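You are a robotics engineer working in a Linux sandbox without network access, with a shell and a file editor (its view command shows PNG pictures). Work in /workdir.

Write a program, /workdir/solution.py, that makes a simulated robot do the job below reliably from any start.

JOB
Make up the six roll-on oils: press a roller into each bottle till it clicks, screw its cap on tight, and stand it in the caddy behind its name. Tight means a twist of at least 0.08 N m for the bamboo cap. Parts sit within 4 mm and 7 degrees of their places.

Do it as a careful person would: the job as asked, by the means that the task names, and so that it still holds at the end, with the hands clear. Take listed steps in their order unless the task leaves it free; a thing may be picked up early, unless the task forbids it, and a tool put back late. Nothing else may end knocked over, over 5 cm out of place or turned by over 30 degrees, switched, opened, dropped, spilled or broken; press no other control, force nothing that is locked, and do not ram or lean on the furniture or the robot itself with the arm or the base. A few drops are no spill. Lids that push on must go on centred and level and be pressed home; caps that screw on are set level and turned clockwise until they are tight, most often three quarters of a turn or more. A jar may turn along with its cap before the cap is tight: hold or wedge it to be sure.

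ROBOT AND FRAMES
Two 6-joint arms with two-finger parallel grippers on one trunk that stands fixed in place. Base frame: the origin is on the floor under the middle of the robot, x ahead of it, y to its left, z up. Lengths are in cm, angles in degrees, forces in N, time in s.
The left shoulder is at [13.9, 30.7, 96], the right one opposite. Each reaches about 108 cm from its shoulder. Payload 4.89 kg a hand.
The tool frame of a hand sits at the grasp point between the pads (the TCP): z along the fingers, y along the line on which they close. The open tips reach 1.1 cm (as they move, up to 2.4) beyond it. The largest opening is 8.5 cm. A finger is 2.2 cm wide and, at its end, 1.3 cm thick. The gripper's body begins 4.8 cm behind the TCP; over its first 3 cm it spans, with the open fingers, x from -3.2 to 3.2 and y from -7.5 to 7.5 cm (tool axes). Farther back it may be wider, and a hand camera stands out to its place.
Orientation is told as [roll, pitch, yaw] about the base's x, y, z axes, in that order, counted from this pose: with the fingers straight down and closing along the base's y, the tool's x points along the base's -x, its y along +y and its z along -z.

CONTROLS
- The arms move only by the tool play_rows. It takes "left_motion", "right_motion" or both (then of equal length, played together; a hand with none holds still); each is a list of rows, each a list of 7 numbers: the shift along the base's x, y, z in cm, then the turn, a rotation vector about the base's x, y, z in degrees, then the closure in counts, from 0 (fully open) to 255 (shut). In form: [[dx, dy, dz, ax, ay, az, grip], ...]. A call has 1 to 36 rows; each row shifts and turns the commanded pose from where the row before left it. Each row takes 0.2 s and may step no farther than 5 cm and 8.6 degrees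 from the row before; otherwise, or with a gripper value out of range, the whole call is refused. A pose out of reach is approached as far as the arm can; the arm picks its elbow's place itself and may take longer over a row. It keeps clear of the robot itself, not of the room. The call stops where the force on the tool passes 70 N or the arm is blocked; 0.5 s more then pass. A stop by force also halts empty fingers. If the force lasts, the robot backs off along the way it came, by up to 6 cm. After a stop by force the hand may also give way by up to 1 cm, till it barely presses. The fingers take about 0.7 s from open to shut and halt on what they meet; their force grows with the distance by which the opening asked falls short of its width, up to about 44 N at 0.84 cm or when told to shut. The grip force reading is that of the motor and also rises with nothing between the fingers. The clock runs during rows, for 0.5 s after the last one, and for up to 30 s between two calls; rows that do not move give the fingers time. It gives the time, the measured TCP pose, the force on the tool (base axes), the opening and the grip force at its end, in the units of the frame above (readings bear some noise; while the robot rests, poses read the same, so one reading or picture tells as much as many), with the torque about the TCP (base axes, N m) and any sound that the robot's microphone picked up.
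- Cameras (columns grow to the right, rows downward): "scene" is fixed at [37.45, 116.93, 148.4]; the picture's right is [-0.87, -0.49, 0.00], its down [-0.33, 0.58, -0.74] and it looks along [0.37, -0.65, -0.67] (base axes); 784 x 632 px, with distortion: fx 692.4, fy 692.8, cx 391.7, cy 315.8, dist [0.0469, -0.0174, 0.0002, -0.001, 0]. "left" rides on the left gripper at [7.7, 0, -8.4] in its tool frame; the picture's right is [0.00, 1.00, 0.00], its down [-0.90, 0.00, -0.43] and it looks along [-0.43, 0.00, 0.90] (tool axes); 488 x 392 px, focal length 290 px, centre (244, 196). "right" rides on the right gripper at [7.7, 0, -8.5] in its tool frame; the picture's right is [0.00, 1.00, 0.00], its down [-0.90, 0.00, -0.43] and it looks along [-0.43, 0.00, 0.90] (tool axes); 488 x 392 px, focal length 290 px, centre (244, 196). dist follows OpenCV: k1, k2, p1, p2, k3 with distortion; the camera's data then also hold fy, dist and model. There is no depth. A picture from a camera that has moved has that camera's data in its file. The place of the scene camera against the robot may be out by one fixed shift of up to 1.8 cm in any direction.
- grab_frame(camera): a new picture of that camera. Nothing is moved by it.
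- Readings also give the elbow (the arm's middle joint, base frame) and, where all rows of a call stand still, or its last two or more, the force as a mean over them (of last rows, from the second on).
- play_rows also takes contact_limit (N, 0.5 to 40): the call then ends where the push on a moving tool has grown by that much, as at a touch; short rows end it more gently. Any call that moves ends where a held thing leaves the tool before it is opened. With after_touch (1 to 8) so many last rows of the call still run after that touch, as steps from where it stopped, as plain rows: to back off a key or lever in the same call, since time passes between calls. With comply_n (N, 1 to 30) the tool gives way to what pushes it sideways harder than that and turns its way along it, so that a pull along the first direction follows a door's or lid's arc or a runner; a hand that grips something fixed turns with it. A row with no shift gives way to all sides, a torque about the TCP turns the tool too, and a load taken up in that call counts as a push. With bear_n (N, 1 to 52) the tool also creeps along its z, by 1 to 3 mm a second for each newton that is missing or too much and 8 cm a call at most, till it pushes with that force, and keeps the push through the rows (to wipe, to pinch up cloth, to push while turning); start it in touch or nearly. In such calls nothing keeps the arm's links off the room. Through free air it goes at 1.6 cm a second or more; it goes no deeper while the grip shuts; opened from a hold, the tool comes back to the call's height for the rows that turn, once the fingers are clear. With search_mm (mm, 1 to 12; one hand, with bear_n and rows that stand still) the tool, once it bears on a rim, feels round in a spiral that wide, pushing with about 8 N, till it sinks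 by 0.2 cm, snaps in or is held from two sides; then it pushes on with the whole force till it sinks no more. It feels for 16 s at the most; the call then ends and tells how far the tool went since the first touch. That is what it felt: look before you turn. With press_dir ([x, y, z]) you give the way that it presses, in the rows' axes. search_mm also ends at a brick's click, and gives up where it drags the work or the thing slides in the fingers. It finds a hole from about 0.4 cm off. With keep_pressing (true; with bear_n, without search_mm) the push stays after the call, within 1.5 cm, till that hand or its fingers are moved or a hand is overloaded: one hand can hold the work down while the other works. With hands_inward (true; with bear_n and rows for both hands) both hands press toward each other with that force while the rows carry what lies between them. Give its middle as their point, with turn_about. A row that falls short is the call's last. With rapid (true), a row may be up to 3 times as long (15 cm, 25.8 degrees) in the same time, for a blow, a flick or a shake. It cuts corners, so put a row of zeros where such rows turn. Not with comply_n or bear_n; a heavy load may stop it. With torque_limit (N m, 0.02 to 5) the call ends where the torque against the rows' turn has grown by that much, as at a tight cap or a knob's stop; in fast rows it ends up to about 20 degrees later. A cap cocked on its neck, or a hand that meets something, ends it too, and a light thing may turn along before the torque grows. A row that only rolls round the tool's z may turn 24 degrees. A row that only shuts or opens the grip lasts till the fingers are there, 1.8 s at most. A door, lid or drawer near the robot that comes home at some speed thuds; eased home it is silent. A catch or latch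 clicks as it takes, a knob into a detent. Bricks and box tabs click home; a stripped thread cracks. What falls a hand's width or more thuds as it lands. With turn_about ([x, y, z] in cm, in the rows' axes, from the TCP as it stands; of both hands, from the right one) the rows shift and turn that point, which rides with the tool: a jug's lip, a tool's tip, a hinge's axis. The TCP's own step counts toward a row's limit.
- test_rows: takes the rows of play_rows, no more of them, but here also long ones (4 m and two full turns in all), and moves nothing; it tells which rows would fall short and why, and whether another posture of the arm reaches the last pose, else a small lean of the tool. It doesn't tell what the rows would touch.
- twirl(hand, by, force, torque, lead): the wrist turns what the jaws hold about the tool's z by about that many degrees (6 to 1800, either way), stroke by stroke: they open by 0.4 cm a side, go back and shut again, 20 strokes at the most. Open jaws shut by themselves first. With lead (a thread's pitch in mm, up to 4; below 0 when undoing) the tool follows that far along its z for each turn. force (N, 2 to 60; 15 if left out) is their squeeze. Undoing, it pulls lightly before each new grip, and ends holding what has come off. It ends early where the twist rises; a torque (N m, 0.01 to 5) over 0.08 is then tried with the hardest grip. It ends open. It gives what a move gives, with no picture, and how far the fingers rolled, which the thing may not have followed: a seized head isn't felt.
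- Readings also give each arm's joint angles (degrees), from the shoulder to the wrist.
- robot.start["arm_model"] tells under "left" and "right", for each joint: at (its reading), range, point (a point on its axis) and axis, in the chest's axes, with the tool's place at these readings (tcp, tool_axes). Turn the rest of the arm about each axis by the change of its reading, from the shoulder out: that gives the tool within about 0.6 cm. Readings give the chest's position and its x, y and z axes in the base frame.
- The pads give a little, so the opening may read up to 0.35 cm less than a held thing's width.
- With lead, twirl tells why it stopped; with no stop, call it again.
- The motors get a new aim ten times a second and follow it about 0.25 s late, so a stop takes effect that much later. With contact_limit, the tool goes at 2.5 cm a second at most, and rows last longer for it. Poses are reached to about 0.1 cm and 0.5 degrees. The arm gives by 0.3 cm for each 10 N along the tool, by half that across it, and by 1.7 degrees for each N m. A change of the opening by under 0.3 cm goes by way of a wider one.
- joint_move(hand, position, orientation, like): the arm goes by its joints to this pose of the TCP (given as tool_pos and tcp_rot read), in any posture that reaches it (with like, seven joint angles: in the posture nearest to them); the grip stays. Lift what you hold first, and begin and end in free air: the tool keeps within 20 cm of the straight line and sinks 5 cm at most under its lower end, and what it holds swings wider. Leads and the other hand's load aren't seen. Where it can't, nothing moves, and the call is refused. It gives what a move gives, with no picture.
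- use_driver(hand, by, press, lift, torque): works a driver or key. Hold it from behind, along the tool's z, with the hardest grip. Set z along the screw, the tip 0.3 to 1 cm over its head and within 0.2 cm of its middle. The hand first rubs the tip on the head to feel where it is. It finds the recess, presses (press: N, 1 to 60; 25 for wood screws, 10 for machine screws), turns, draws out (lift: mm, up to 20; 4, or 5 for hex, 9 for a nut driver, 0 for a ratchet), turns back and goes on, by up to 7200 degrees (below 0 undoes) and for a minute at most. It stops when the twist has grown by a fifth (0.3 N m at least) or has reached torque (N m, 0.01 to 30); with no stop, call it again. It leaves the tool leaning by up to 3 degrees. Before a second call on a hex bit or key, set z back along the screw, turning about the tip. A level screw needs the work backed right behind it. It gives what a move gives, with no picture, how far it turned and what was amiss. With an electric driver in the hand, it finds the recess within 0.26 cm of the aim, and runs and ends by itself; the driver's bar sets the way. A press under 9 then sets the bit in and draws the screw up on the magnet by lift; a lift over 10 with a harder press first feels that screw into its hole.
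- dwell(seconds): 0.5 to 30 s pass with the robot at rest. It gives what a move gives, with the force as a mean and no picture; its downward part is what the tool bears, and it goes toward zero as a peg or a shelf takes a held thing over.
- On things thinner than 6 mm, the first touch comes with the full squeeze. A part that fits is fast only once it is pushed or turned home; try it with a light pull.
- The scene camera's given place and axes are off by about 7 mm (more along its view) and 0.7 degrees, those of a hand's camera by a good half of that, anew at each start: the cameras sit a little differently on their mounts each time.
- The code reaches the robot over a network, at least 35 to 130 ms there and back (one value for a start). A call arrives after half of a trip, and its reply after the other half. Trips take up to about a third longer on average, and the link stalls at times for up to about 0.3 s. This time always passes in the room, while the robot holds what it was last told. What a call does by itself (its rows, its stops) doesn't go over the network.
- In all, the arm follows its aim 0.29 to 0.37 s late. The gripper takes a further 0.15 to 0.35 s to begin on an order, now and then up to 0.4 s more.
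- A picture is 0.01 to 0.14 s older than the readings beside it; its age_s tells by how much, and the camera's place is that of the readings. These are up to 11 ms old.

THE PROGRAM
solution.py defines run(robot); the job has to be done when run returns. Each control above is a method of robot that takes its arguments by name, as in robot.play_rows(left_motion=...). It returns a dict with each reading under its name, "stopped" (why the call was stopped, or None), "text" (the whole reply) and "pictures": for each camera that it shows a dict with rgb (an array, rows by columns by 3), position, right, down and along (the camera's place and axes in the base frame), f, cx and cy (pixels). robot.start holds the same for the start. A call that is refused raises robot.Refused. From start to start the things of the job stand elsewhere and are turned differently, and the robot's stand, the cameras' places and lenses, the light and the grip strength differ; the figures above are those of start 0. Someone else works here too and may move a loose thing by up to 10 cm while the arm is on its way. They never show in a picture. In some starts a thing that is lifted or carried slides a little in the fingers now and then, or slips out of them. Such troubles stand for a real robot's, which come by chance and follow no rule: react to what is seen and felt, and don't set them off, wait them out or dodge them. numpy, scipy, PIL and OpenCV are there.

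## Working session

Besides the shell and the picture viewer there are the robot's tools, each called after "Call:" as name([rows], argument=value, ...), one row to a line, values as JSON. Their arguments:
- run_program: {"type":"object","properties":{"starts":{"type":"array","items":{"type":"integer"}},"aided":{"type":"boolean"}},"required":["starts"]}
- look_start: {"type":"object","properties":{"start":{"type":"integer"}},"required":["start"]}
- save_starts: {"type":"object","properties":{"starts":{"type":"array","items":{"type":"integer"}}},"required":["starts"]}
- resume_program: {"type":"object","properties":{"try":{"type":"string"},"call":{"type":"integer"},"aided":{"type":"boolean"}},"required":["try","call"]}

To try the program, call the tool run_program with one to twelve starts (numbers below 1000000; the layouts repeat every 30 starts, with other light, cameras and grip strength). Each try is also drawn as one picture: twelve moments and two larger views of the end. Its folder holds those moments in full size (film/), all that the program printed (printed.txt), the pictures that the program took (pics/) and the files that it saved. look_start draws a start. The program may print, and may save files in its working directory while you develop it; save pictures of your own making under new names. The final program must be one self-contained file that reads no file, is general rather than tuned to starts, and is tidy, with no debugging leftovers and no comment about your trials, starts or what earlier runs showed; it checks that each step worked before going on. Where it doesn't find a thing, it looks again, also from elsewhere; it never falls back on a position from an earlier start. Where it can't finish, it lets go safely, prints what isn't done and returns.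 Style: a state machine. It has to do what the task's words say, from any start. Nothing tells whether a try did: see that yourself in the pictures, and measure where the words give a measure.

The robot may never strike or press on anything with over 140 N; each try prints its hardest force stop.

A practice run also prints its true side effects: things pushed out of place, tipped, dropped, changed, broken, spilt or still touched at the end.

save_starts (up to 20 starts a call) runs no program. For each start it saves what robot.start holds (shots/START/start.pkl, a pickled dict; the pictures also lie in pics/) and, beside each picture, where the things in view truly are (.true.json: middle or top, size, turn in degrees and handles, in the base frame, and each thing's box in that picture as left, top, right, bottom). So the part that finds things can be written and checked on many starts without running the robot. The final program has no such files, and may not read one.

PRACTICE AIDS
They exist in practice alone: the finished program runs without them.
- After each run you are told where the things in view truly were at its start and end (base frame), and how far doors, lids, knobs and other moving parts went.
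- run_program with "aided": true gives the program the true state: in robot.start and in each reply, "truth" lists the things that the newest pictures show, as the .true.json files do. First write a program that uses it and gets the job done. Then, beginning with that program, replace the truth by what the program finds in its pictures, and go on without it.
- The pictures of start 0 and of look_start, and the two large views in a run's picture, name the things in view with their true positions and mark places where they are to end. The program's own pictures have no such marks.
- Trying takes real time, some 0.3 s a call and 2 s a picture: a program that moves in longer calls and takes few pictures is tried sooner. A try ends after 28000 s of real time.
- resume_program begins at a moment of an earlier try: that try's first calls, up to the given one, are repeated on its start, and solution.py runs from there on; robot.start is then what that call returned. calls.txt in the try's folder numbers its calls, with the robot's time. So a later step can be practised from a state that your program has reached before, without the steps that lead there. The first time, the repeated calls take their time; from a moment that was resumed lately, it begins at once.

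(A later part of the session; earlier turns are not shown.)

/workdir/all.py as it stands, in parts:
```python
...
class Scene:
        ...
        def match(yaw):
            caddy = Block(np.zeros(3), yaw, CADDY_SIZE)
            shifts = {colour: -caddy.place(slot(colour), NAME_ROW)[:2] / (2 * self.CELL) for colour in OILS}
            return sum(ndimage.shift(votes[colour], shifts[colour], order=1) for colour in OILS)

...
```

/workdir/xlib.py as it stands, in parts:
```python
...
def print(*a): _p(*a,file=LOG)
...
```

```bash
cd /workdir && grep -c "out of reach" runs/0*/log.txt | grep -v ':0' | tr '\n' ' '; echo; grep -h -o "row [0-9]*: [a-z' ]*;" runs/0*/log.txt | sed -E 's/row [0-9]+//' | sort | uniq -c; python - <<'EOF'
import glob,re,collections
ys=collections.Counter(); seen=set()
for f in sorted(glob.glob('runs/0*/log.txt')):
    rp=None; st=''
    for l in open(f):
        if l.startswith('=='): st=l.split()[1]
        m=re.match(r'  #(\d+) t[\d.]+ (\w) \S+ (\[.*?\]) (\[.*?\])',l)
        if l.startswith('WORK'): ys[round(float(l.split('[')[1].split()[1])/2)*2]+=1
        if not m: continue
        if m[2]=='r': rp=m[3]
        if 'out of reach' in l and (f,st) not in seen:
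            seen.add((f,st)); print(f[5:-8],st,m[2],m[3],m[4],'right',rp,re.findall(r'row \d+: (.*?)\)',l)[:1])
print(sorted(ys.items()))
EOF
```

```text
runs/009_start10/log.txt:13 runs/009_start11/log.txt:13 runs/009_start12/log.txt:14 runs/009_start13/log.txt:13 runs/009_start14/log.txt:12 runs/009_start15/log.txt:13 runs/009_start16/log.txt:12 runs/009_start7/log.txt:13 runs/009_start8/log.txt:12 runs/009_start9/log.txt:13 runs/015_start0/log.txt:2 runs/015_start2/log.txt:3 runs/016_start12/log.txt:1 runs/016_start30/log.txt:5 runs/022_start105/log.txt:17 runs/022_start124/log.txt:21 
     38 : the arm would meet the other arm;
015_start0 gauge l [83.95, 35.47, 89.07] [0.1, 38.6, -48.9] right [50.03, 12.0, 87.98] ['joint 3 at its end (1 is at the shoulder']
015_start2 gauge l [98.11, 72.57, 82.01] [0.1, 35.3, 131.3] right [49.99, 12.0, 88.0] ['joint 3 at its end (1 is at the shoulder']
016_start12 press_roller l [89.62, 94.46, 85.24] [-16.9, 0.6, 118.0] right [62.93, 23.38, 77.39] ['joint 3 at its end (1 is at the shoulder']
016_start30 press_roller l [92.09, 72.26, 83.54] [-5.9, 4.4, 48.1] right [62.93, 19.29, 77.35] ['joint 3 at its end (1 is at the shoulder']
016_start30 recover l [91.75, 72.1, 85.37] [-6.0, 3.4, 37.4] right [62.93, 19.29, 77.35] ['joint 3 at its end (1 is at the shoulder']
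022_start105 inspect l [67.17, 21.14, 86.9] [-0.1, -0.1, -74.7] right [63.06, 35.47, 77.25] ['the arm would meet the other arm; short by 0.1 cm and 4.0 degrees']
022_start105 seat_cap l [67.45, 19.47, 82.62] [0.1, 0.1, 32.8] right [63.06, 35.47, 77.25] ['the arm would meet the other arm; short by 0.2 cm and 8.0 degrees']
022_start124 inspect l [66.98, 21.55, 86.91] [-0.3, 0.1, -80.9] right [62.96, 35.48, 77.43] ['the arm would meet the other arm; short by 0.2 cm and 8.0 degrees']
022_start124 seat_cap l [66.98, 21.55, 86.9] [-0.4, 0.1, -80.9] right [62.96, 35.48, 77.43] ['the arm would meet the other arm; short by 0.1 cm and 7.0 degrees']
[(12, 143), (14, 44), (16, 49), (18, 48), (20, 61), (22, 28), (24, 124), (26, 23), (28, 12), (30, 6), (32, 6), (34, 13), (36, 29)]
```

```bash
cd /workdir && ls && wc -l src/*.py && cat build.sh
```

```text
__pycache__
_e.py
_q.py
all.py
an1.py
an10.py
an11.py
an12.py
an13.py
an14.py
an2.py
an3.py
an4.py
an5.py
an6.py
an7.py
an8.py
an9.py
build.sh
cal.py
cal2.py
dry.py
dry2.py
dry3.py
dry4.py
dry5.py
dry6.py
dry7.py
e1.py
e2.py
e3.py
e4.py
e5.py
e6.py
e7.py
e8.py
ed.py
f1.py
f2.py
final_v1.py
final_v2.py
geo.py
kin.py
load.py
mont.py
o0.txt
o1.txt
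pics
recs.py
rel.py
runs
sh.sh
shots
solution.py
src
src_ctx2
src_ctx3
src_ctx4
src_ctx5
src_ctx7
start0
t1.py
t2.py
t3.py
t4.py
t5.py
t6.py
t7.py
t8.py
tr.py
unused.py
v
x_drop.py
x_drop2.py
x_slide.py
xlib.py
  236 src/a_base.py
  442 src/b_vision.py
  228 src/c_plan.py
  185 src/d_hands.py
  441 src/e_job.py
   59 src/z_dev.py
 1591 total
#!/bin/bash
# build.sh dev [extra.py] | final
cd /workdir
if [ "$1" = final ]; then cat src/[a-y]_*.py | grep -v '^ *NOTE(' > solution.py; else cat src/[a-y]_*.py src/z_dev.py $2 > solution.py; fi
python -m py_compile solution.py && wc -l solution.py
```

```bash
cd /workdir && cat src/a_base.py src/c_plan.py
```

```text
"""Make up six roll-on oils.

The left hand looks, fetches and screws. The right hand lies level at the table's edge and serves as a
vise for the bottle in work. Lengths are in cm, angles in degrees, forces in N, all in the base frame.
"""
from dataclasses import dataclass, replace
from enum import Enum, IntEnum
from itertools import combinations, product, takewhile

import cv2
import numpy as np
from scipy import ndimage
from scipy.optimize import least_squares
from scipy.spatial import KDTree
from scipy.spatial.transform import Rotation
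from scipy.stats import siegelslopes

X, Y, Z = np.eye(3)
DOWN = np.diag([-1.0, 1.0, -1.0])

# The oils in the order of their names along the caddy.
OILS = ("red", "orange", "yellow", "green", "blue", "purple")

# The outline of each part as convex pieces of (height, radius) rings. An "oil" is a bottle with a cap on.
SHAPES = {
    "roller": ([(0.05, 0.55), (0.8, 0.55)], [(0.8, 0.75), (1.7, 0.75), (2.0, 0.32)]),
    "cap": ([(0, 1.3), (3.1, 1.3)],),
    "bottle": ([(0, 1.3), (5.55, 1.3), (6.35, 0.75)], [(6.35, 0.75), (7.25, 0.75)]),
    "oil": ([(0, 1.3), (6.3, 1.3)], [(6.3, 1.3), (9.4, 1.3)]),
}
LENGTH = {"roller": 2.25, "cap": 3.1, "bottle": 7.4, "oil": 9.4}
RADIUS = {"roller": 0.75, "cap": 1.3, "bottle": 1.3, "oil": 1.3}

# Heights above a bottle's foot: of a roller that has clicked in, and of a cap that sits loose on the neck.
ROLLER_SEAT, CAP_SEAT = 6.6, 6.9

CADDY_SIZE = (35.0, 8.0, 3.2)
CADDY_PITCH = 5.6
HOLE_ROW, HOLE_DEPTH = 1.2, 2.2
NAME_ROW, NAME_SIZE = -2.2, (4.8, 2.0)
BOARD_HEIGHT, BOARD_HOLE_FLOOR = 1.8, 1.0

# Where the camera is aimed to look for things: x from, x to, y from, y to, and the height to begin with.
WORK_AREA = (56.0, 108.0, 2.0, 122.0)
USUAL_TABLE_HEIGHT = 75.0


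class Mishap(Exception):
    """A step didn't go as it should."""


# ---------------------------------------------------------------------------------------- geometry

def turn(axis, degrees):
    return cv2.Rodrigues(axis * np.radians(degrees))[0]


def heading(degrees):
    return np.array([np.cos(np.radians(degrees)), np.sin(np.radians(degrees)), 0.0])


def bearing(vector):
    return np.degrees(np.arctan2(vector[1], vector[0]))


def unit(vector):
    return vector / np.linalg.norm(vector)


def wrap(degrees):
    return (degrees + 180) % 360 - 180


def apart(a, b):
    """Distance as seen from above."""
    return np.linalg.norm((np.asarray(a) - b)[..., :2], axis=-1)


def lattice(*axes):
    return np.stack(np.meshgrid(*axes, indexing="ij"), -1).reshape(-1, len(axes))


def climb(score, start, steps, levels):
    """Pattern search for the highest score; the steps are halved at each level."""
    best, steps = np.array(start, float), np.array(steps, float)
    top = score(best)
    for _ in range(levels):
        for _ in range(8):
            before = top
            for step in np.diag(steps)[steps > 0]:
                for trial in (best + step, best - step):
                    value = score(trial)
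                    if value > top:
                        best, top = trial, value
                        break
            if top == before:
                break
        steps /= 2
    return best, top


def box_points(box, spacing=np.inf):
    """Points through a box that is given by its low and high corners; without a spacing, its corners."""
    return lattice(*[np.linspace(low, high, int((high - low) / spacing) + 2) for low, high in zip(*box)])


@dataclass(eq=False)
class Pose:
    """The place and axes of a tool."""
    position: np.ndarray
    axes: np.ndarray

    @property
    def angles(self):
        return Rotation.from_matrix(self.axes @ DOWN).as_euler("xyz", degrees=True)

    def shifted(self, shift):
        return Pose(self.position + shift, self.axes)

    def change_to(self, other):
        """The shift and the turn that lead to another pose."""
        twist = Rotation.from_matrix(other.axes @ self.axes.T).as_rotvec(degrees=True)
        return np.r_[other.position - self.position, twist]

    def to_base(self, points):
        return self.position + points @ self.axes.T

    def to_tool(self, points):
        return (points - self.position) @ self.axes


@dataclass(eq=False)
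class Part:
    """A round part; its axis points from its foot to its top."""
    kind: str
    middle: np.ndarray
    axis: np.ndarray
    colour: str = ""
    floor: float = -np.inf  # the height of the surface that it stands on or in

    @property
    def tilt(self):
        return np.degrees(np.arccos(np.clip(self.axis[2], -1, 1)))

    @property
    def upright(self):
        return self.tilt < 1

    def at(self, height):
        return self.middle + np.multiply.outer(height - LENGTH[self.kind] / 2, self.axis)

    def rings(self, profile, count=20):
        across = unit(np.cross(self.axis, Z if abs(self.axis[2]) < 0.9 else X))
        angles = np.linspace(0, 2 * np.pi, count, endpoint=False)
        circle = np.outer(np.cos(angles), across) + np.outer(np.sin(angles), np.cross(self.axis, across))
        heights, radii = np.array(profile, float).T
        return (self.at(heights)[:, None] + radii[:, None, None] * circle).reshape(-1, 3)

    def pieces(self):
        return [np.maximum(self.rings(profile), [-np.inf, -np.inf, self.floor]) for profile in SHAPES[self.kind]]

    def surface(self):
        heights, radii = np.concatenate(SHAPES[self.kind]).T
        levels = np.linspace(0, heights[-1], int(heights[-1] / 0.7) + 2)
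        return self.rings(np.c_[levels, np.interp(levels, heights, radii)], 12)

    def carried_by(self, pose):
        """A part that is given in the tool frame, as it is in the base frame with the tool at this pose."""
        return replace(self, middle=pose.to_base(self.middle), axis=pose.axes @ self.axis)

    def distance(self, point):
        """From a point to the part's axis."""
        height = (point - self.at(0)) @ self.axis
        return np.linalg.norm(point - self.at(np.clip(height, 0, LENGTH[self.kind])))

    def overlaps(self, other):
        return self.distance(other.middle) < RADIUS[self.kind] or other.distance(self.middle) < RADIUS[other.kind]


def standing(kind, foot, colour=""):
    return Part(kind, foot + Z * LENGTH[kind] / 2, Z, colour, foot[2])


@dataclass
class Block:
    """A box on the table, given by the middle of its top."""
    top: np.ndarray
    yaw: float
    size: tuple

    def place(self, along, across):
        u, v = heading(self.yaw), heading(self.yaw + 90)
        return self.top + np.multiply.outer(along, u) + np.multiply.outer(across, v)

    def distance(self, points):
        """How far points lie outside the box as seen from above; below zero within it."""
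        return (np.abs((points - self.top) @ turn(Z, self.yaw)) - np.array(self.size) / 2)[..., :2].max(-1)

    def covers(self, points, margin=0.0):
        return self.distance(points) < margin

    def surface(self):
        spans = [np.linspace(-side / 2, side / 2, int(side / 0.7) + 2) for side in self.size[:2]]
        top = self.place(*lattice(*spans).T)
        rim = top[~self.covers(top, -0.1)]
        return np.vstack([top] + [rim - Z * drop for drop in np.arange(0.7, self.size[2], 0.7)])


def slot(colour):
    """How far from the caddy's middle the name and the hole of an oil are."""
    return (OILS.index(colour) - 2.5) * CADDY_PITCH


# ----------------------------------------------------------------------------------------- gripper

def tip_reach(opening):
    """How far the fingertips stand beyond the TCP; they swing on links."""
    return np.sqrt(5.75 ** 2 - (opening / 2 - 0.57) ** 2) - 3.3


def finger_boxes(opening):
    """Boxes (low corner, high corner) in the tool frame that hold the fingers; the two pads come first."""
    tip, half = tip_reach(opening), opening / 2
    finger = [((-1.15, half, tip - 3.2), (1.15, half + 1.6, tip)),
              ((-1.5, half - 0.2, tip - 5.1), (1.5, min(half + 3.3, 7.5), tip - 3.2)),
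              ((-2.0, 0.0, -7.8), (2.0, min(half + 5.3, 7.5), tip - 5.1))]
    return [np.sort(np.array(box) * [1, side, 1], 0) for box in finger for side in (1, -1)]


def hand_boxes(opening):
    """The fingers, the palm, the barrel behind it, the camera and the plug across from that."""
    return np.array(finger_boxes(opening) + [
        ((-3.3, -4.5, -7.8), (3.3, 4.5, -4.8)), ((-4.4, -4.4, -24.0), (4.4, 4.4, -7.8)),
        ((3.0, -2.6, -13.0), (11.0, 2.6, -6.8)), ((-7.5, -2.5, -14.0), (-4.0, 2.5, -9.0))])


# ---------------------------------------------------------------------------------------- planning

ARM_BASE = np.array([6.0, 42.0, 96.0])
WRIST_LENGTH, WRIST_LINK, WRIST_OFFSET, WRIST_RADIUS = 24.2, 10.0, 13.3, 7.0
EASY_STRETCH, MAX_STRETCH, MAX_ROLL = 79.5, 81.0, 150.0
CAMERA_PLACE, CAMERA_AXIS = np.array([7.7, 0.0, -8.4]), np.array([-0.43, 0.0, 0.9])
WIDE_OPEN, EMPTY_OPENING = 8.5, 1.05

# For each part: the height at which the pads take it, and how far beyond that their tips go.
HOLD = {"roller": (1.3, 0.22), "cap": (2.2, 0.9), "bottle": (4.0, 0.6), "oil": (5.2, 0.6)}
# How much wider than a part the fingers open around it.
WIDE_PLAY, CLOSE_PLAY = 1.3, 0.8
YAWS = range(-180, 180, 15)
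# The leans at which the hand can work at the table's level; above zero its camera is on the low side.
LEANS = range(-55, 36, 5)
TRAVEL_HEIGHT, TRAVEL_MARGIN, EDGE_MARGIN = 8.6, 2.2, 12.0
# How far a load can slide in the fingers before it leaves them, and how much of that is taken as a matter of course.
MAX_SLIDE, SMALL_SLIDE = 4.8, 2.1


def attitude(yaw, lean):
    """The axes of a hand whose fingers close level and point down, or by the lean toward the yaw."""
    return turn(Z, yaw) @ turn(Y, -lean) @ DOWN


def upright_lean(axis):
    """The lean at which an axis that is given in the tool frame points up."""
    return np.degrees(np.arctan2(-axis[0], -axis[2]))


def arm_bearing(wrist):
    """Where the left arm points when its wrist is at this place. At this yaw the hand isn't rolled."""
    return bearing(wrist - ARM_BASE) + np.degrees(np.arcsin(WRIST_OFFSET / apart(wrist, ARM_BASE)))


def arm_posture(pose):
    """The left arm's stretch, the roll of its hand and the places of its three wrist joints."""
    back, _, forward = pose.axes.T
    wrist = pose.position - WRIST_LENGTH * forward
    side = heading(arm_bearing(wrist) + 90)
    link = unit(np.cross(forward, side))
    joints = wrist + np.array([0 * link, -WRIST_LINK * link, WRIST_OFFSET * side - WRIST_LINK * link])
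    roll = np.degrees(np.arctan2(-back @ np.cross(link, forward), -back @ link))
    return np.linalg.norm(joints[2] - ARM_BASE), roll, joints


def within_reach(pose):
    """A pose, drawn toward the left arm as far as its reach needs."""
    excess = max(0.0, arm_posture(pose)[0] - MAX_STRETCH)
    return pose.shifted(1.1 * excess * unit((ARM_BASE - pose.position) * [1, 1, 0]))


def unwound_angles(pose):
    """Roll, pitch and yaw, with the yaw counted so that the way between two of them passes no joint limit."""
    roll, pitch, yaw = pose.angles
    straight = arm_bearing(pose.position - WRIST_LENGTH * pose.axes[:, 2])
    return np.array([roll, pitch, straight + wrap(yaw - straight)])


def lowest(pose, boxes):
    """The height of the lowest corner of boxes in the tool frame."""
    return pose.position[2] + (boxes * pose.axes[2]).min(1).sum(1).min()


def cap_on(bottle):
    return standing("cap", bottle.at(CAP_SEAT))


def grasp_pose(part, yaw, lean):
    axes, width = attitude(yaw, lean), 2 * RADIUS[part.kind]
    height, depth = HOLD[part.kind]
    pose = Pose(part.at(height) + (depth - tip_reach(width)) * axes[:, 2], axes)
    return pose.shifted(Z * max(0.0, part.floor + 0.15 - lowest(pose, hand_boxes(width)[:2])))


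def resting_pose(load, spot, yaw, tilt):
    """The pose in which a held part stands (tilt 0) or lies on a spot."""
    axes = attitude(yaw, wrap(upright_lean(load.axis) + tilt))
    middle = spot + Z * (RADIUS[load.kind] if tilt else LENGTH[load.kind] / 2)
    return Pose(middle - axes @ load.middle, axes)


def resting_tilts(axis):
    """The tilts at which a part can be set down, upright first, when its axis lies so in the tool frame."""
    return [tilt for tilt in (0, 90, -90, 135, -135) if LEANS[0] - 2 < wrap(upright_lean(axis) + tilt) < LEANS[-1] + 2]


def best_of(options):
    """Of pairs of a merit and a choice, the choice with the highest merit; None if all are impossible."""
    merit, choice = max(options, key=lambda option: option[0], default=(-np.inf, None))
    return choice if merit > -np.inf else None


@dataclass
class Grasp:
    pose: Pose
    opening: float
    lean: float


class Room:
    """The space above a level, with points on all that rises into it."""

    def __init__(self, level, points):
        self.level, self.points = level, points[points[:, 2] > level + 0.05]
        self.tree = KDTree(self.points)

    def gap(self, pose, boxes, enough=3.0):
        """The distance from boxes in the tool frame to the nearest obstacle, if it is less than enough."""
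        local = pose.to_tool(self.points)
        local = local[((local > boxes[:, 0].min(0) - enough) & (local < boxes[:, 1].max(0) + enough)).all(1)]
        outside = np.maximum(np.maximum(boxes[:, None, 0] - local, local - boxes[:, None, 1]), 0)
        return np.sqrt((outside ** 2).sum(-1).min(initial=enough ** 2))

    def clearance(self, pose, boxes):
        """How far the left hand and wrist keep from everything; the pads alone may come down to the level."""
        joints = arm_posture(pose)[2]
        wrist = min(self.tree.query(joints)[0].min(), joints[:, 2].min() - self.level) - WRIST_RADIUS
        return min(self.gap(pose, boxes), wrist, lowest(pose, boxes[2:]) - self.level)

    def merit(self, pose, opening):
        """How good a pose is to work in: within reach, clear of things, upright and little rolled."""
        stretch, roll, _ = arm_posture(pose)
        stretch = max(stretch, arm_posture(pose.shifted(Z * TRAVEL_HEIGHT))[0], EASY_STRETCH)
        if stretch > MAX_STRETCH or abs(roll) > MAX_ROLL:
            return -np.inf
        clearance = self.clearance(pose, hand_boxes(opening))
        lean = np.degrees(np.arccos(min(1.0, -pose.axes[2, 2])))
        strain = lean / 25 + abs(roll) / 500 + (stretch - EASY_STRETCH) / 3
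        return min(clearance, 1.5) - strain if clearance > 0.2 else -np.inf

    def grasps(self, part, yaws, leans):
        for yaw, lean in product(yaws, leans):
            pose = grasp_pose(part, yaw, lean)
            tilts = resting_tilts(part.axis @ pose.axes)
            for play, penalty in ((WIDE_PLAY, 0.0), (CLOSE_PLAY, 0.7)):
                grasp = Grasp(pose, 2 * RADIUS[part.kind] + play, lean)
                yield self.merit(pose, grasp.opening) - penalty - abs(tilts[0]) / 10, grasp

    def grasp(self, part):
        """The best way to take a part, such that a fallen one can be set down upright or nearer to it."""
        if not part.upright:
            return best_of(self.grasps(part, (bearing(part.axis), bearing(-part.axis)), LEANS))
        plumb = best_of(self.grasps(part, YAWS, (0,)))
        if plumb and arm_posture(plumb.pose.shifted(Z * TRAVEL_HEIGHT))[0] < MAX_STRETCH - 0.5:
            return plumb
        return best_of(self.grasps(part, YAWS, range(-30, 36, 5)))

    def placing(self, load, spots, yaws, tilt):
        """The best pose to set a held part on one of these spots; a lying one so that it can be stood up next."""
        opening = 2 * RADIUS[load.kind] + CLOSE_PLAY

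        def option(rank, yaw):
            pose = resting_pose(load, spots[rank], yaw, tilt)
            merit = self.merit(pose, opening) - rank / 60
            if tilt and merit > -np.inf:
                laid = replace(load.carried_by(pose), floor=self.level)
                merit += max(self.merit(grasp_pose(laid, bearing(-laid.axis), LEANS[-1]), opening), -10)
            return merit, pose

        return best_of(option(rank, yaw) for rank, yaw in product(range(len(spots)), yaws))

    def nudging(self, part):
        """A pose with the shut fingertips on top of a part, and a stroke that rolls it into the open and in reach."""
        plan, top = KDTree(self.points[:, :2]), np.r_[part.middle[:2], part.surface()[:, 2].max()]

        def gain(way):
            space = plan.query((part.surface() + 2 * way)[:, :2])[0].min()
            return min(space, 3.5) - 5 * (space < 0.5) - max(apart(part.middle + 2 * way, ARM_BASE), 84) / 2

        def option(way, lead, yaw, lean):
            axes = attitude(yaw, lean)
            pose = Pose(top + lead * way - tip_reach(0) * axes[:, 2], axes)
            return self.merit(pose, 0) - lead, (pose, 2 * (1 - lead) * way)

        for way in sorted(map(heading, YAWS), key=gain, reverse=True)[:6]:
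            if best := best_of(option(way, *choice) for choice in product((-0.6, 0.0, 0.5), YAWS, (0, 15, 30))):
                return best
        return None

    def slides(self, start, boxes):
        """This pose and those that the hand can get to from it in a level line away from the robot."""
        def is_free(pose):
            return self.gap(pose, boxes) > 0.6 and arm_posture(pose)[0] < EASY_STRETCH

        yield start
        for way in range(-60, 61, 15):
            yield from takewhile(is_free, (start.shifted(heading(way) * length) for length in range(1, 12)))

    def above(self, pose, boxes, height=TRAVEL_HEIGHT):
        """The lowest pose, this one or above it, in which the boxes are that high and clear of everything."""
        pose = within_reach(pose.shifted(Z * max(0.0, self.level + height - lowest(pose, boxes))))
        for _ in range(25):
            if self.clearance(pose, boxes) > TRAVEL_MARGIN:
                break
            pose = within_reach(pose.shifted(Z))
        return pose

    def route(self, start, goal, boxes, least_x):
        """Poses that lead up from the start and over all obstacles to a place above the goal.

        Between its ends the route keeps beyond least_x, so that a load isn't carried along the table's edge.
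        """
        length = apart(start.position, goal.position)
        first, last = unwound_angles(start), unwound_angles(goal)
        poses = []
        for share in np.linspace(0, 1, int(max(length / 3.2, np.linalg.norm(last - first) / 8)) + 2):
            position = start.position + share * (goal.position - start.position)
            position[0] = max(position[0], min(least_x, start.position[0] + 1.5 * share * length,
                                               goal.position[0] + 1.5 * (1 - share) * length))
            axes = Rotation.from_euler("xyz", first + share * (last - first), degrees=True).as_matrix() @ DOWN
            height = min(TRAVEL_HEIGHT, apart(position, start.position))
            poses.append(self.above(Pose(position, axes), boxes, height))
        heights = np.array([pose.position[2] for pose in poses])
        arch = ndimage.maximum_filter1d(heights, 3)
        arch = np.minimum(np.maximum.accumulate(arch), np.maximum.accumulate(arch[::-1])[::-1])
        return [within_reach(pose.shifted(Z * rise)) for pose, rise in zip(poses, arch - heights)] + poses[-1:]

    def viewpoint(self, target, yaw, distance, boxes):
        """A pose that aims the hand camera at a target, leaning outward as far as the arm's reach needs."""
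        for lean in range(0, 46, 5):
            axes = turn(heading(bearing(target - ARM_BASE) + 90), -lean) @ attitude(yaw, 0)
            pose = self.above(Pose(target - axes @ (CAMERA_PLACE + distance * CAMERA_AXIS), axes), boxes)
            if arm_posture(pose)[0] < EASY_STRETCH:
                break
        return pose
```

```bash
cd /workdir && cat src/d_hands.py src/z_dev.py
```

```text
# ------------------------------------------------------------------------------------------- hands

STILL = np.zeros(6)


class Hand:
    """Moves one hand and keeps its latest readings."""

    def __init__(self, robot, side):
        self.robot, self.side, self.reading = robot, side, robot.start
        self.closure = 0
        self.load = None  # the part that it carries, in the tool frame
        self.sag = 0.0  # how much lower the load may hang, since it bore that much too early
        self.clicked = False

    def read(self, name):
        return self.reading[f"{self.side}_{name}"]

    @property
    def pose(self):
        axes = Rotation.from_euler("xyz", self.read("tcp_rot"), degrees=True).as_matrix() @ DOWN
        return Pose(np.array(self.read("tool_pos")), axes)

    @property
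    def opening(self):
        return self.read("gripper_width")

    def boxes(self):
        """The space that the hand takes with its load, or at any opening if it has none."""
        if self.load is None:
            return np.vstack([hand_boxes(WIDE_OPEN), [((-1.5, -5.9, -4.8), (1.5, 5.9, 2.5))]])
        points = np.vstack([self.load.surface() - sag * self.pose.axes[2] for sag in (0, self.sag)])
        return np.vstack([hand_boxes(self.opening), [(points.min(0), points.max(0))]])

    def surface(self):
        return self.pose.to_base(np.vstack([box_points(box, 1.3) for box in hand_boxes(self.opening)]))

    def play(self, rows, **options):
        """Play rows of shift and turn. Tells whether a limit among the options ended them."""
        for end in reversed(range(len(rows), 0, -36)):
            motion = [[*map(float, row), self.closure] for row in rows[max(end - 36, 0):end]]
            self.reading = self.robot.play_rows(**{f"{self.side}_motion": motion}, **options)
            self.clicked |= any("heard" in line and "snap" in line for line in self.reading["text"].splitlines())
            stop = self.reading["stopped"]
            if self.load and self.opening < EMPTY_OPENING:
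                kind, self.load = self.load.kind, None
                raise Mishap(f"the {kind} is no longer in the fingers")
            if stop and (not options or "passed its limit" in stop or "left the tool" in stop):
                raise Mishap(stop)
            if stop:
                return True
        return False

    def follow(self, poses, step=4.5, **options):
        """Go straight from pose to pose, in rows of that length at most, and come to rest."""
        rows, last = [], self.pose
        for pose in poses:
            change = last.change_to(pose)
            count = int(max(np.linalg.norm(change[:3]) / step, np.linalg.norm(change[3:]) / 8.4)) + 1
            rows += [change / count] * count
            last = pose
        return self.play(rows + [STILL] * 2, **options)

    def settle(self, goal):
        """Bring the foot of the load, or else the pads, to their place at a pose that the hand is nearly in."""
        point = self.load.at(0) if self.load else 1.5 * Z
        for _ in range(3):
            miss = goal.to_base(point) - self.pose.to_base(point)
            if np.linalg.norm(miss) > 2:
                raise Mishap(f"the {self.side} hand didn't get to its place")
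            if (np.abs(miss) < [0.06, 0.06, 0.09]).all():
                return
            self.play([np.r_[0.8 * miss, 0, 0, 0], STILL])

    def approach(self, goal):
        """Go straight to a pose, ready to stop at a touch, and settle there."""
        if np.linalg.norm(self.pose.change_to(goal)[3:]) > 10:
            raise Mishap(f"the {self.side} hand didn't turn as far as it should")
        if self.follow([goal], 0.5, contact_limit=4):
            if np.linalg.norm(self.pose.position - goal.position) > 0.5:
                raise Mishap(f"the {self.side} hand met something on its way")
            goal = goal.shifted(Z * (self.pose.position[2] + 0.1 - goal.position[2]))
        self.settle(goal)

    def feel_down(self, goal, start, force=3):
        """Sink slowly from that high above a pose till the load bears. Gives the height above the pose."""
        raised = goal.shifted(Z * start)
        if self.pose.position[2] < raised.position[2]:
            self.follow([self.pose.shifted(Z * (raised.position[2] - self.pose.position[2])), raised])
        self.approach(raised)
        self.follow([self.pose.shifted(-Z * (start + 1))], 0.15, contact_limit=force)
        height = self.pose.position[2] - goal.position[2]
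        self.sag = max(height, 0.0)
        return height

    def feel_round(self, width, force):
        """Bear down on a rim and spiral out to that width, in mm, till the load finds its way in."""
        self.play([STILL] * 4, bear_n=force, search_mm=width, press_dir=[0, 0, -1])

    def insert(self, goals, start, seated, width):
        """Try the load at each of these poses in turn. Tells whether it got within that height of one."""
        for goal in goals:
            if self.feel_down(goal, start) > seated:
                self.feel_round(width, 5)
            if self.pose.position[2] - goal.position[2] < seated:
                return True
        return False

    def spin(self, degrees, **options):
        """Roll an upright hand, clockwise below zero. Tells whether a limit ended it."""
        count = int(abs(degrees) / 22) + 1
        return self.play([np.r_[0, 0, 0, 0, 0, degrees / count]] * count, **options)

    def set_jaws(self, opening):
        closure = int(np.clip(round(255 * (1 - opening / WIDE_OPEN)), 0, 255))
        if closure != self.closure:
            self.closure = closure
            self.play([STILL])

    def squeeze(self, kind, opening=0.0):
        self.set_jaws(opening)
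        if not -0.4 < self.opening - 2 * RADIUS[kind] < 0.25:
            raise Mishap(f"the {self.side} fingers didn't close on the {kind}")

    def take_up(self, part):
        """Note that a part rides with the hand from now on. The pads have centred it between them."""
        pose, flat = self.pose, [1, 0, 1]
        self.load = Part(part.kind, pose.to_tool(part.middle) * flat, unit(part.axis @ pose.axes * flat), part.colour)
        self.sag = 0.0

    def let_go(self):
        """Open the fingers a little. Gives the part as it is left."""
        part, self.load = self.load.carried_by(self.pose), None
        self.set_jaws(2 * RADIUS[part.kind] + CLOSE_PLAY)
        return part

    def photograph(self):
        """A picture of the hand's camera, and the shapes of what the hand itself hides in it."""
        shapes = [box_points(box) for box in finger_boxes(self.opening)] + (self.load.pieces() if self.load else [])
        picture = self.robot.grab_frame(camera=self.side)["pictures"][self.side]
        return picture, [self.pose.to_base(shape) for shape in shapes]


class Vise(Hand):
    """The right hand. It reaches in level from beyond the table's edge and holds a bottle low on its body."""
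    BEARING, OPENING, INSET, BACK = 30.0, 4.6, 4.5, 10.0
    AXES = attitude(BEARING, 82) @ turn(Z, 180)
    CROSS_YAWS = (BEARING - 90, BEARING + 90)  # at these the left hand closes across the vise's own closing
    SPAN = np.arange(12.0, 36.1)  # the stretch of the edge that it can serve, in y
    POSTURE = [37.6, 60.1, 0.0, 70.7, 30.7, -82.7, -1.3]

    def __init__(self, robot):
        super().__init__(robot, "right")
        self.engaged = False

    def grip_pose(self, spot, back=0.0):
        return Pose(spot + 3.2 * Z - (1.2 + back) * self.AXES[:, 2], self.AXES)

    def unfold(self):
        """Turn the hand level in the free air in front of the table."""
        self.follow([Pose(np.array([48.0, 5.0, 100.0]), DOWN)])
        ready = Pose(np.array([50.0, 12.0, 88.0]), self.AXES)
        self.reading = self.robot.joint_move(hand=self.side, position=ready.position.tolist(),
                                             orientation=ready.angles.tolist(), like=self.POSTURE)
        self.settle(ready)

    def stand_by(self, spot):
        self.set_jaws(self.OPENING)
        self.follow([self.grip_pose(spot, self.BACK)])

    def clamp(self, bottle):
        """Close on a standing bottle. Gives the place of its foot, which the pads have centred between them."""
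        foot, self.engaged = bottle.at(0), True
        self.approach(self.grip_pose(foot))
        self.squeeze(bottle.kind)
        across = unit(self.pose.axes[:, 1] * [1, 1, 0])
        return foot + across * ((self.pose.to_base(1.2 * Z) - foot) @ across)

    def release(self):
        if self.engaged:
            self.set_jaws(self.OPENING)
            self.follow([self.pose.shifted(-self.BACK * self.AXES[:, 2])], 2.0)
            self.engaged = False




# ======== development harness
import pickle, time, traceback
np.set_printoptions(precision=2, suppress=True, linewidth=200)
_LOG = open('log.txt', 'w', buffering=1)
def NOTE(*a): print(*[round(float(x), 3) if isinstance(x, (float, np.floating)) else x for x in a], file=_LOG)
class Proxy:
    def __init__(s, r):
        s.r, s.start, s.Refused, s.last, s.n, s.truth, s.recs, s.state = r, r.start, r.Refused, r.start, 0, r.start.get('truth') or [], [], ''
    def note(s, name, h, kw, r):
        s.n += 1; s.last = r
        extra = [l[:140] for l in r['text'].split('\n') if not l.startswith(('left_', 'right_', 'chest', 'clock', 'left joints', 'right joints', 'truth'))]
        NOTE(f"  #{s.n} t{r['clock']}", h[0], name, r[h + '_tool_pos'], r[h + '_tcp_rot'], 'F', r[h + '_ft_force'], 'Tz', r[h + '_wrist_torque'][2], 'w', r[h + '_gripper_width'], r[h + '_gripper_force'], kw or '', extra or '')
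        return r
    def play_rows(s, **kw):
        h = 'left' if 'left_motion' in kw else 'right'
        return s.note(f"{len(kw[h + '_motion'])}r", h, {k: v for k, v in kw.items() if 'motion' not in k}, s.r.play_rows(**kw))
    def __getattr__(s, name): return lambda **kw: s.note(name, kw.get('hand', 'left'), '', getattr(s.r, name)(**kw))
    def grab_frame(s, camera):
        r = s.r.grab_frame(camera=camera); s.n += 1; p = r['pictures'][camera]; s.truth = r.get('truth') or []
        s.recs.append(dict(tag=s.state, n=s.n, pic={k: v for k, v in p.items() if k != 'rgb'}, png=cv2.imencode('.png', p['rgb'])[1], last={k: v for k, v in s.last.items() if k not in ('pictures', 'truth', 'text')}, truth=s.truth))
        return r
    def near(s, part):
        c = [t for t in s.truth if {'oil': 'bottle'}.get(part.kind, part.kind) in t['name']]
        if not c: return None
        t = min(c, key=lambda t: np.linalg.norm(part.middle - t['centre']))
        return t['name'][:6], 'err', part.middle - t['centre'], 'tilt', t['tilt']
def _wrap(name):
    f = getattr(Job, name)
    def g(job):
        r = job.hand.robot; r.state = name; t0 = time.process_time()
        if name != 'choose': NOTE('==', name, f'call {r.n}', job.scene.work and job.scene.work.colour, job.target and (job.target.kind, job.target.colour, job.target.middle))
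        try: out = f(job)
        except Exception as e:
            NOTE('!! MISHAP', name, repr(e))
            if not isinstance(e, Mishap): NOTE(traceback.format_exc())
            raise
        sc = job.scene
        if name == 'survey':
            NOTE('SCENE', [sum(p.kind == k for p in sc.parts) for k in SHAPES], 'table', sc.table, 'edge', sc.edge, 'mount', job.mount, sc.caddy, 'stowed', sc.stowed, 'fallen', [p for p in sc.parts if not p.upright], 'cpu', time.process_time() - t0)
        if name == 'inspect': NOTE('FOUND', job.target and (job.target.kind, job.target.colour, job.target.middle, round(job.target.tilt), r.near(job.target)), 'cpu', time.process_time() - t0)
        if name == 'gauge': NOTE('TABLE', sc.table, job.mount)
        if name == 'clamp': NOTE('WORK', job.scene.work.middle)
        if name in ('survey', 'inspect'): r.recs[-1]['job'] = pickle.dumps(dict(mount=job.mount, table=sc.table, caddy=sc.caddy and vars(sc.caddy), parts=[vars(p) for p in sc.parts]))
        return out
    setattr(Job, name, g)
for _s in State:
    _wrap(_s.name.lower())
_feel = Hand.feel_down
def _feel2(s, goal, start, force=3):
    h = _feel(s, goal, start, force); NOTE('FEEL', s.load and s.load.kind, h, 'xy', (s.pose.position - goal.position)[:2], 'lean', round(upright_lean(goal.axes[2])), 'click', s.clicked); return h
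Hand.feel_down = _feel2
_run = run
def run(robot):
    p = Proxy(robot); t0 = time.time()
    try: _run(p)
    finally:
        pickle.dump(p.recs, open('recs.pkl', 'wb')); NOTE('REAL', time.time() - t0, 'cpu', time.process_time())
```

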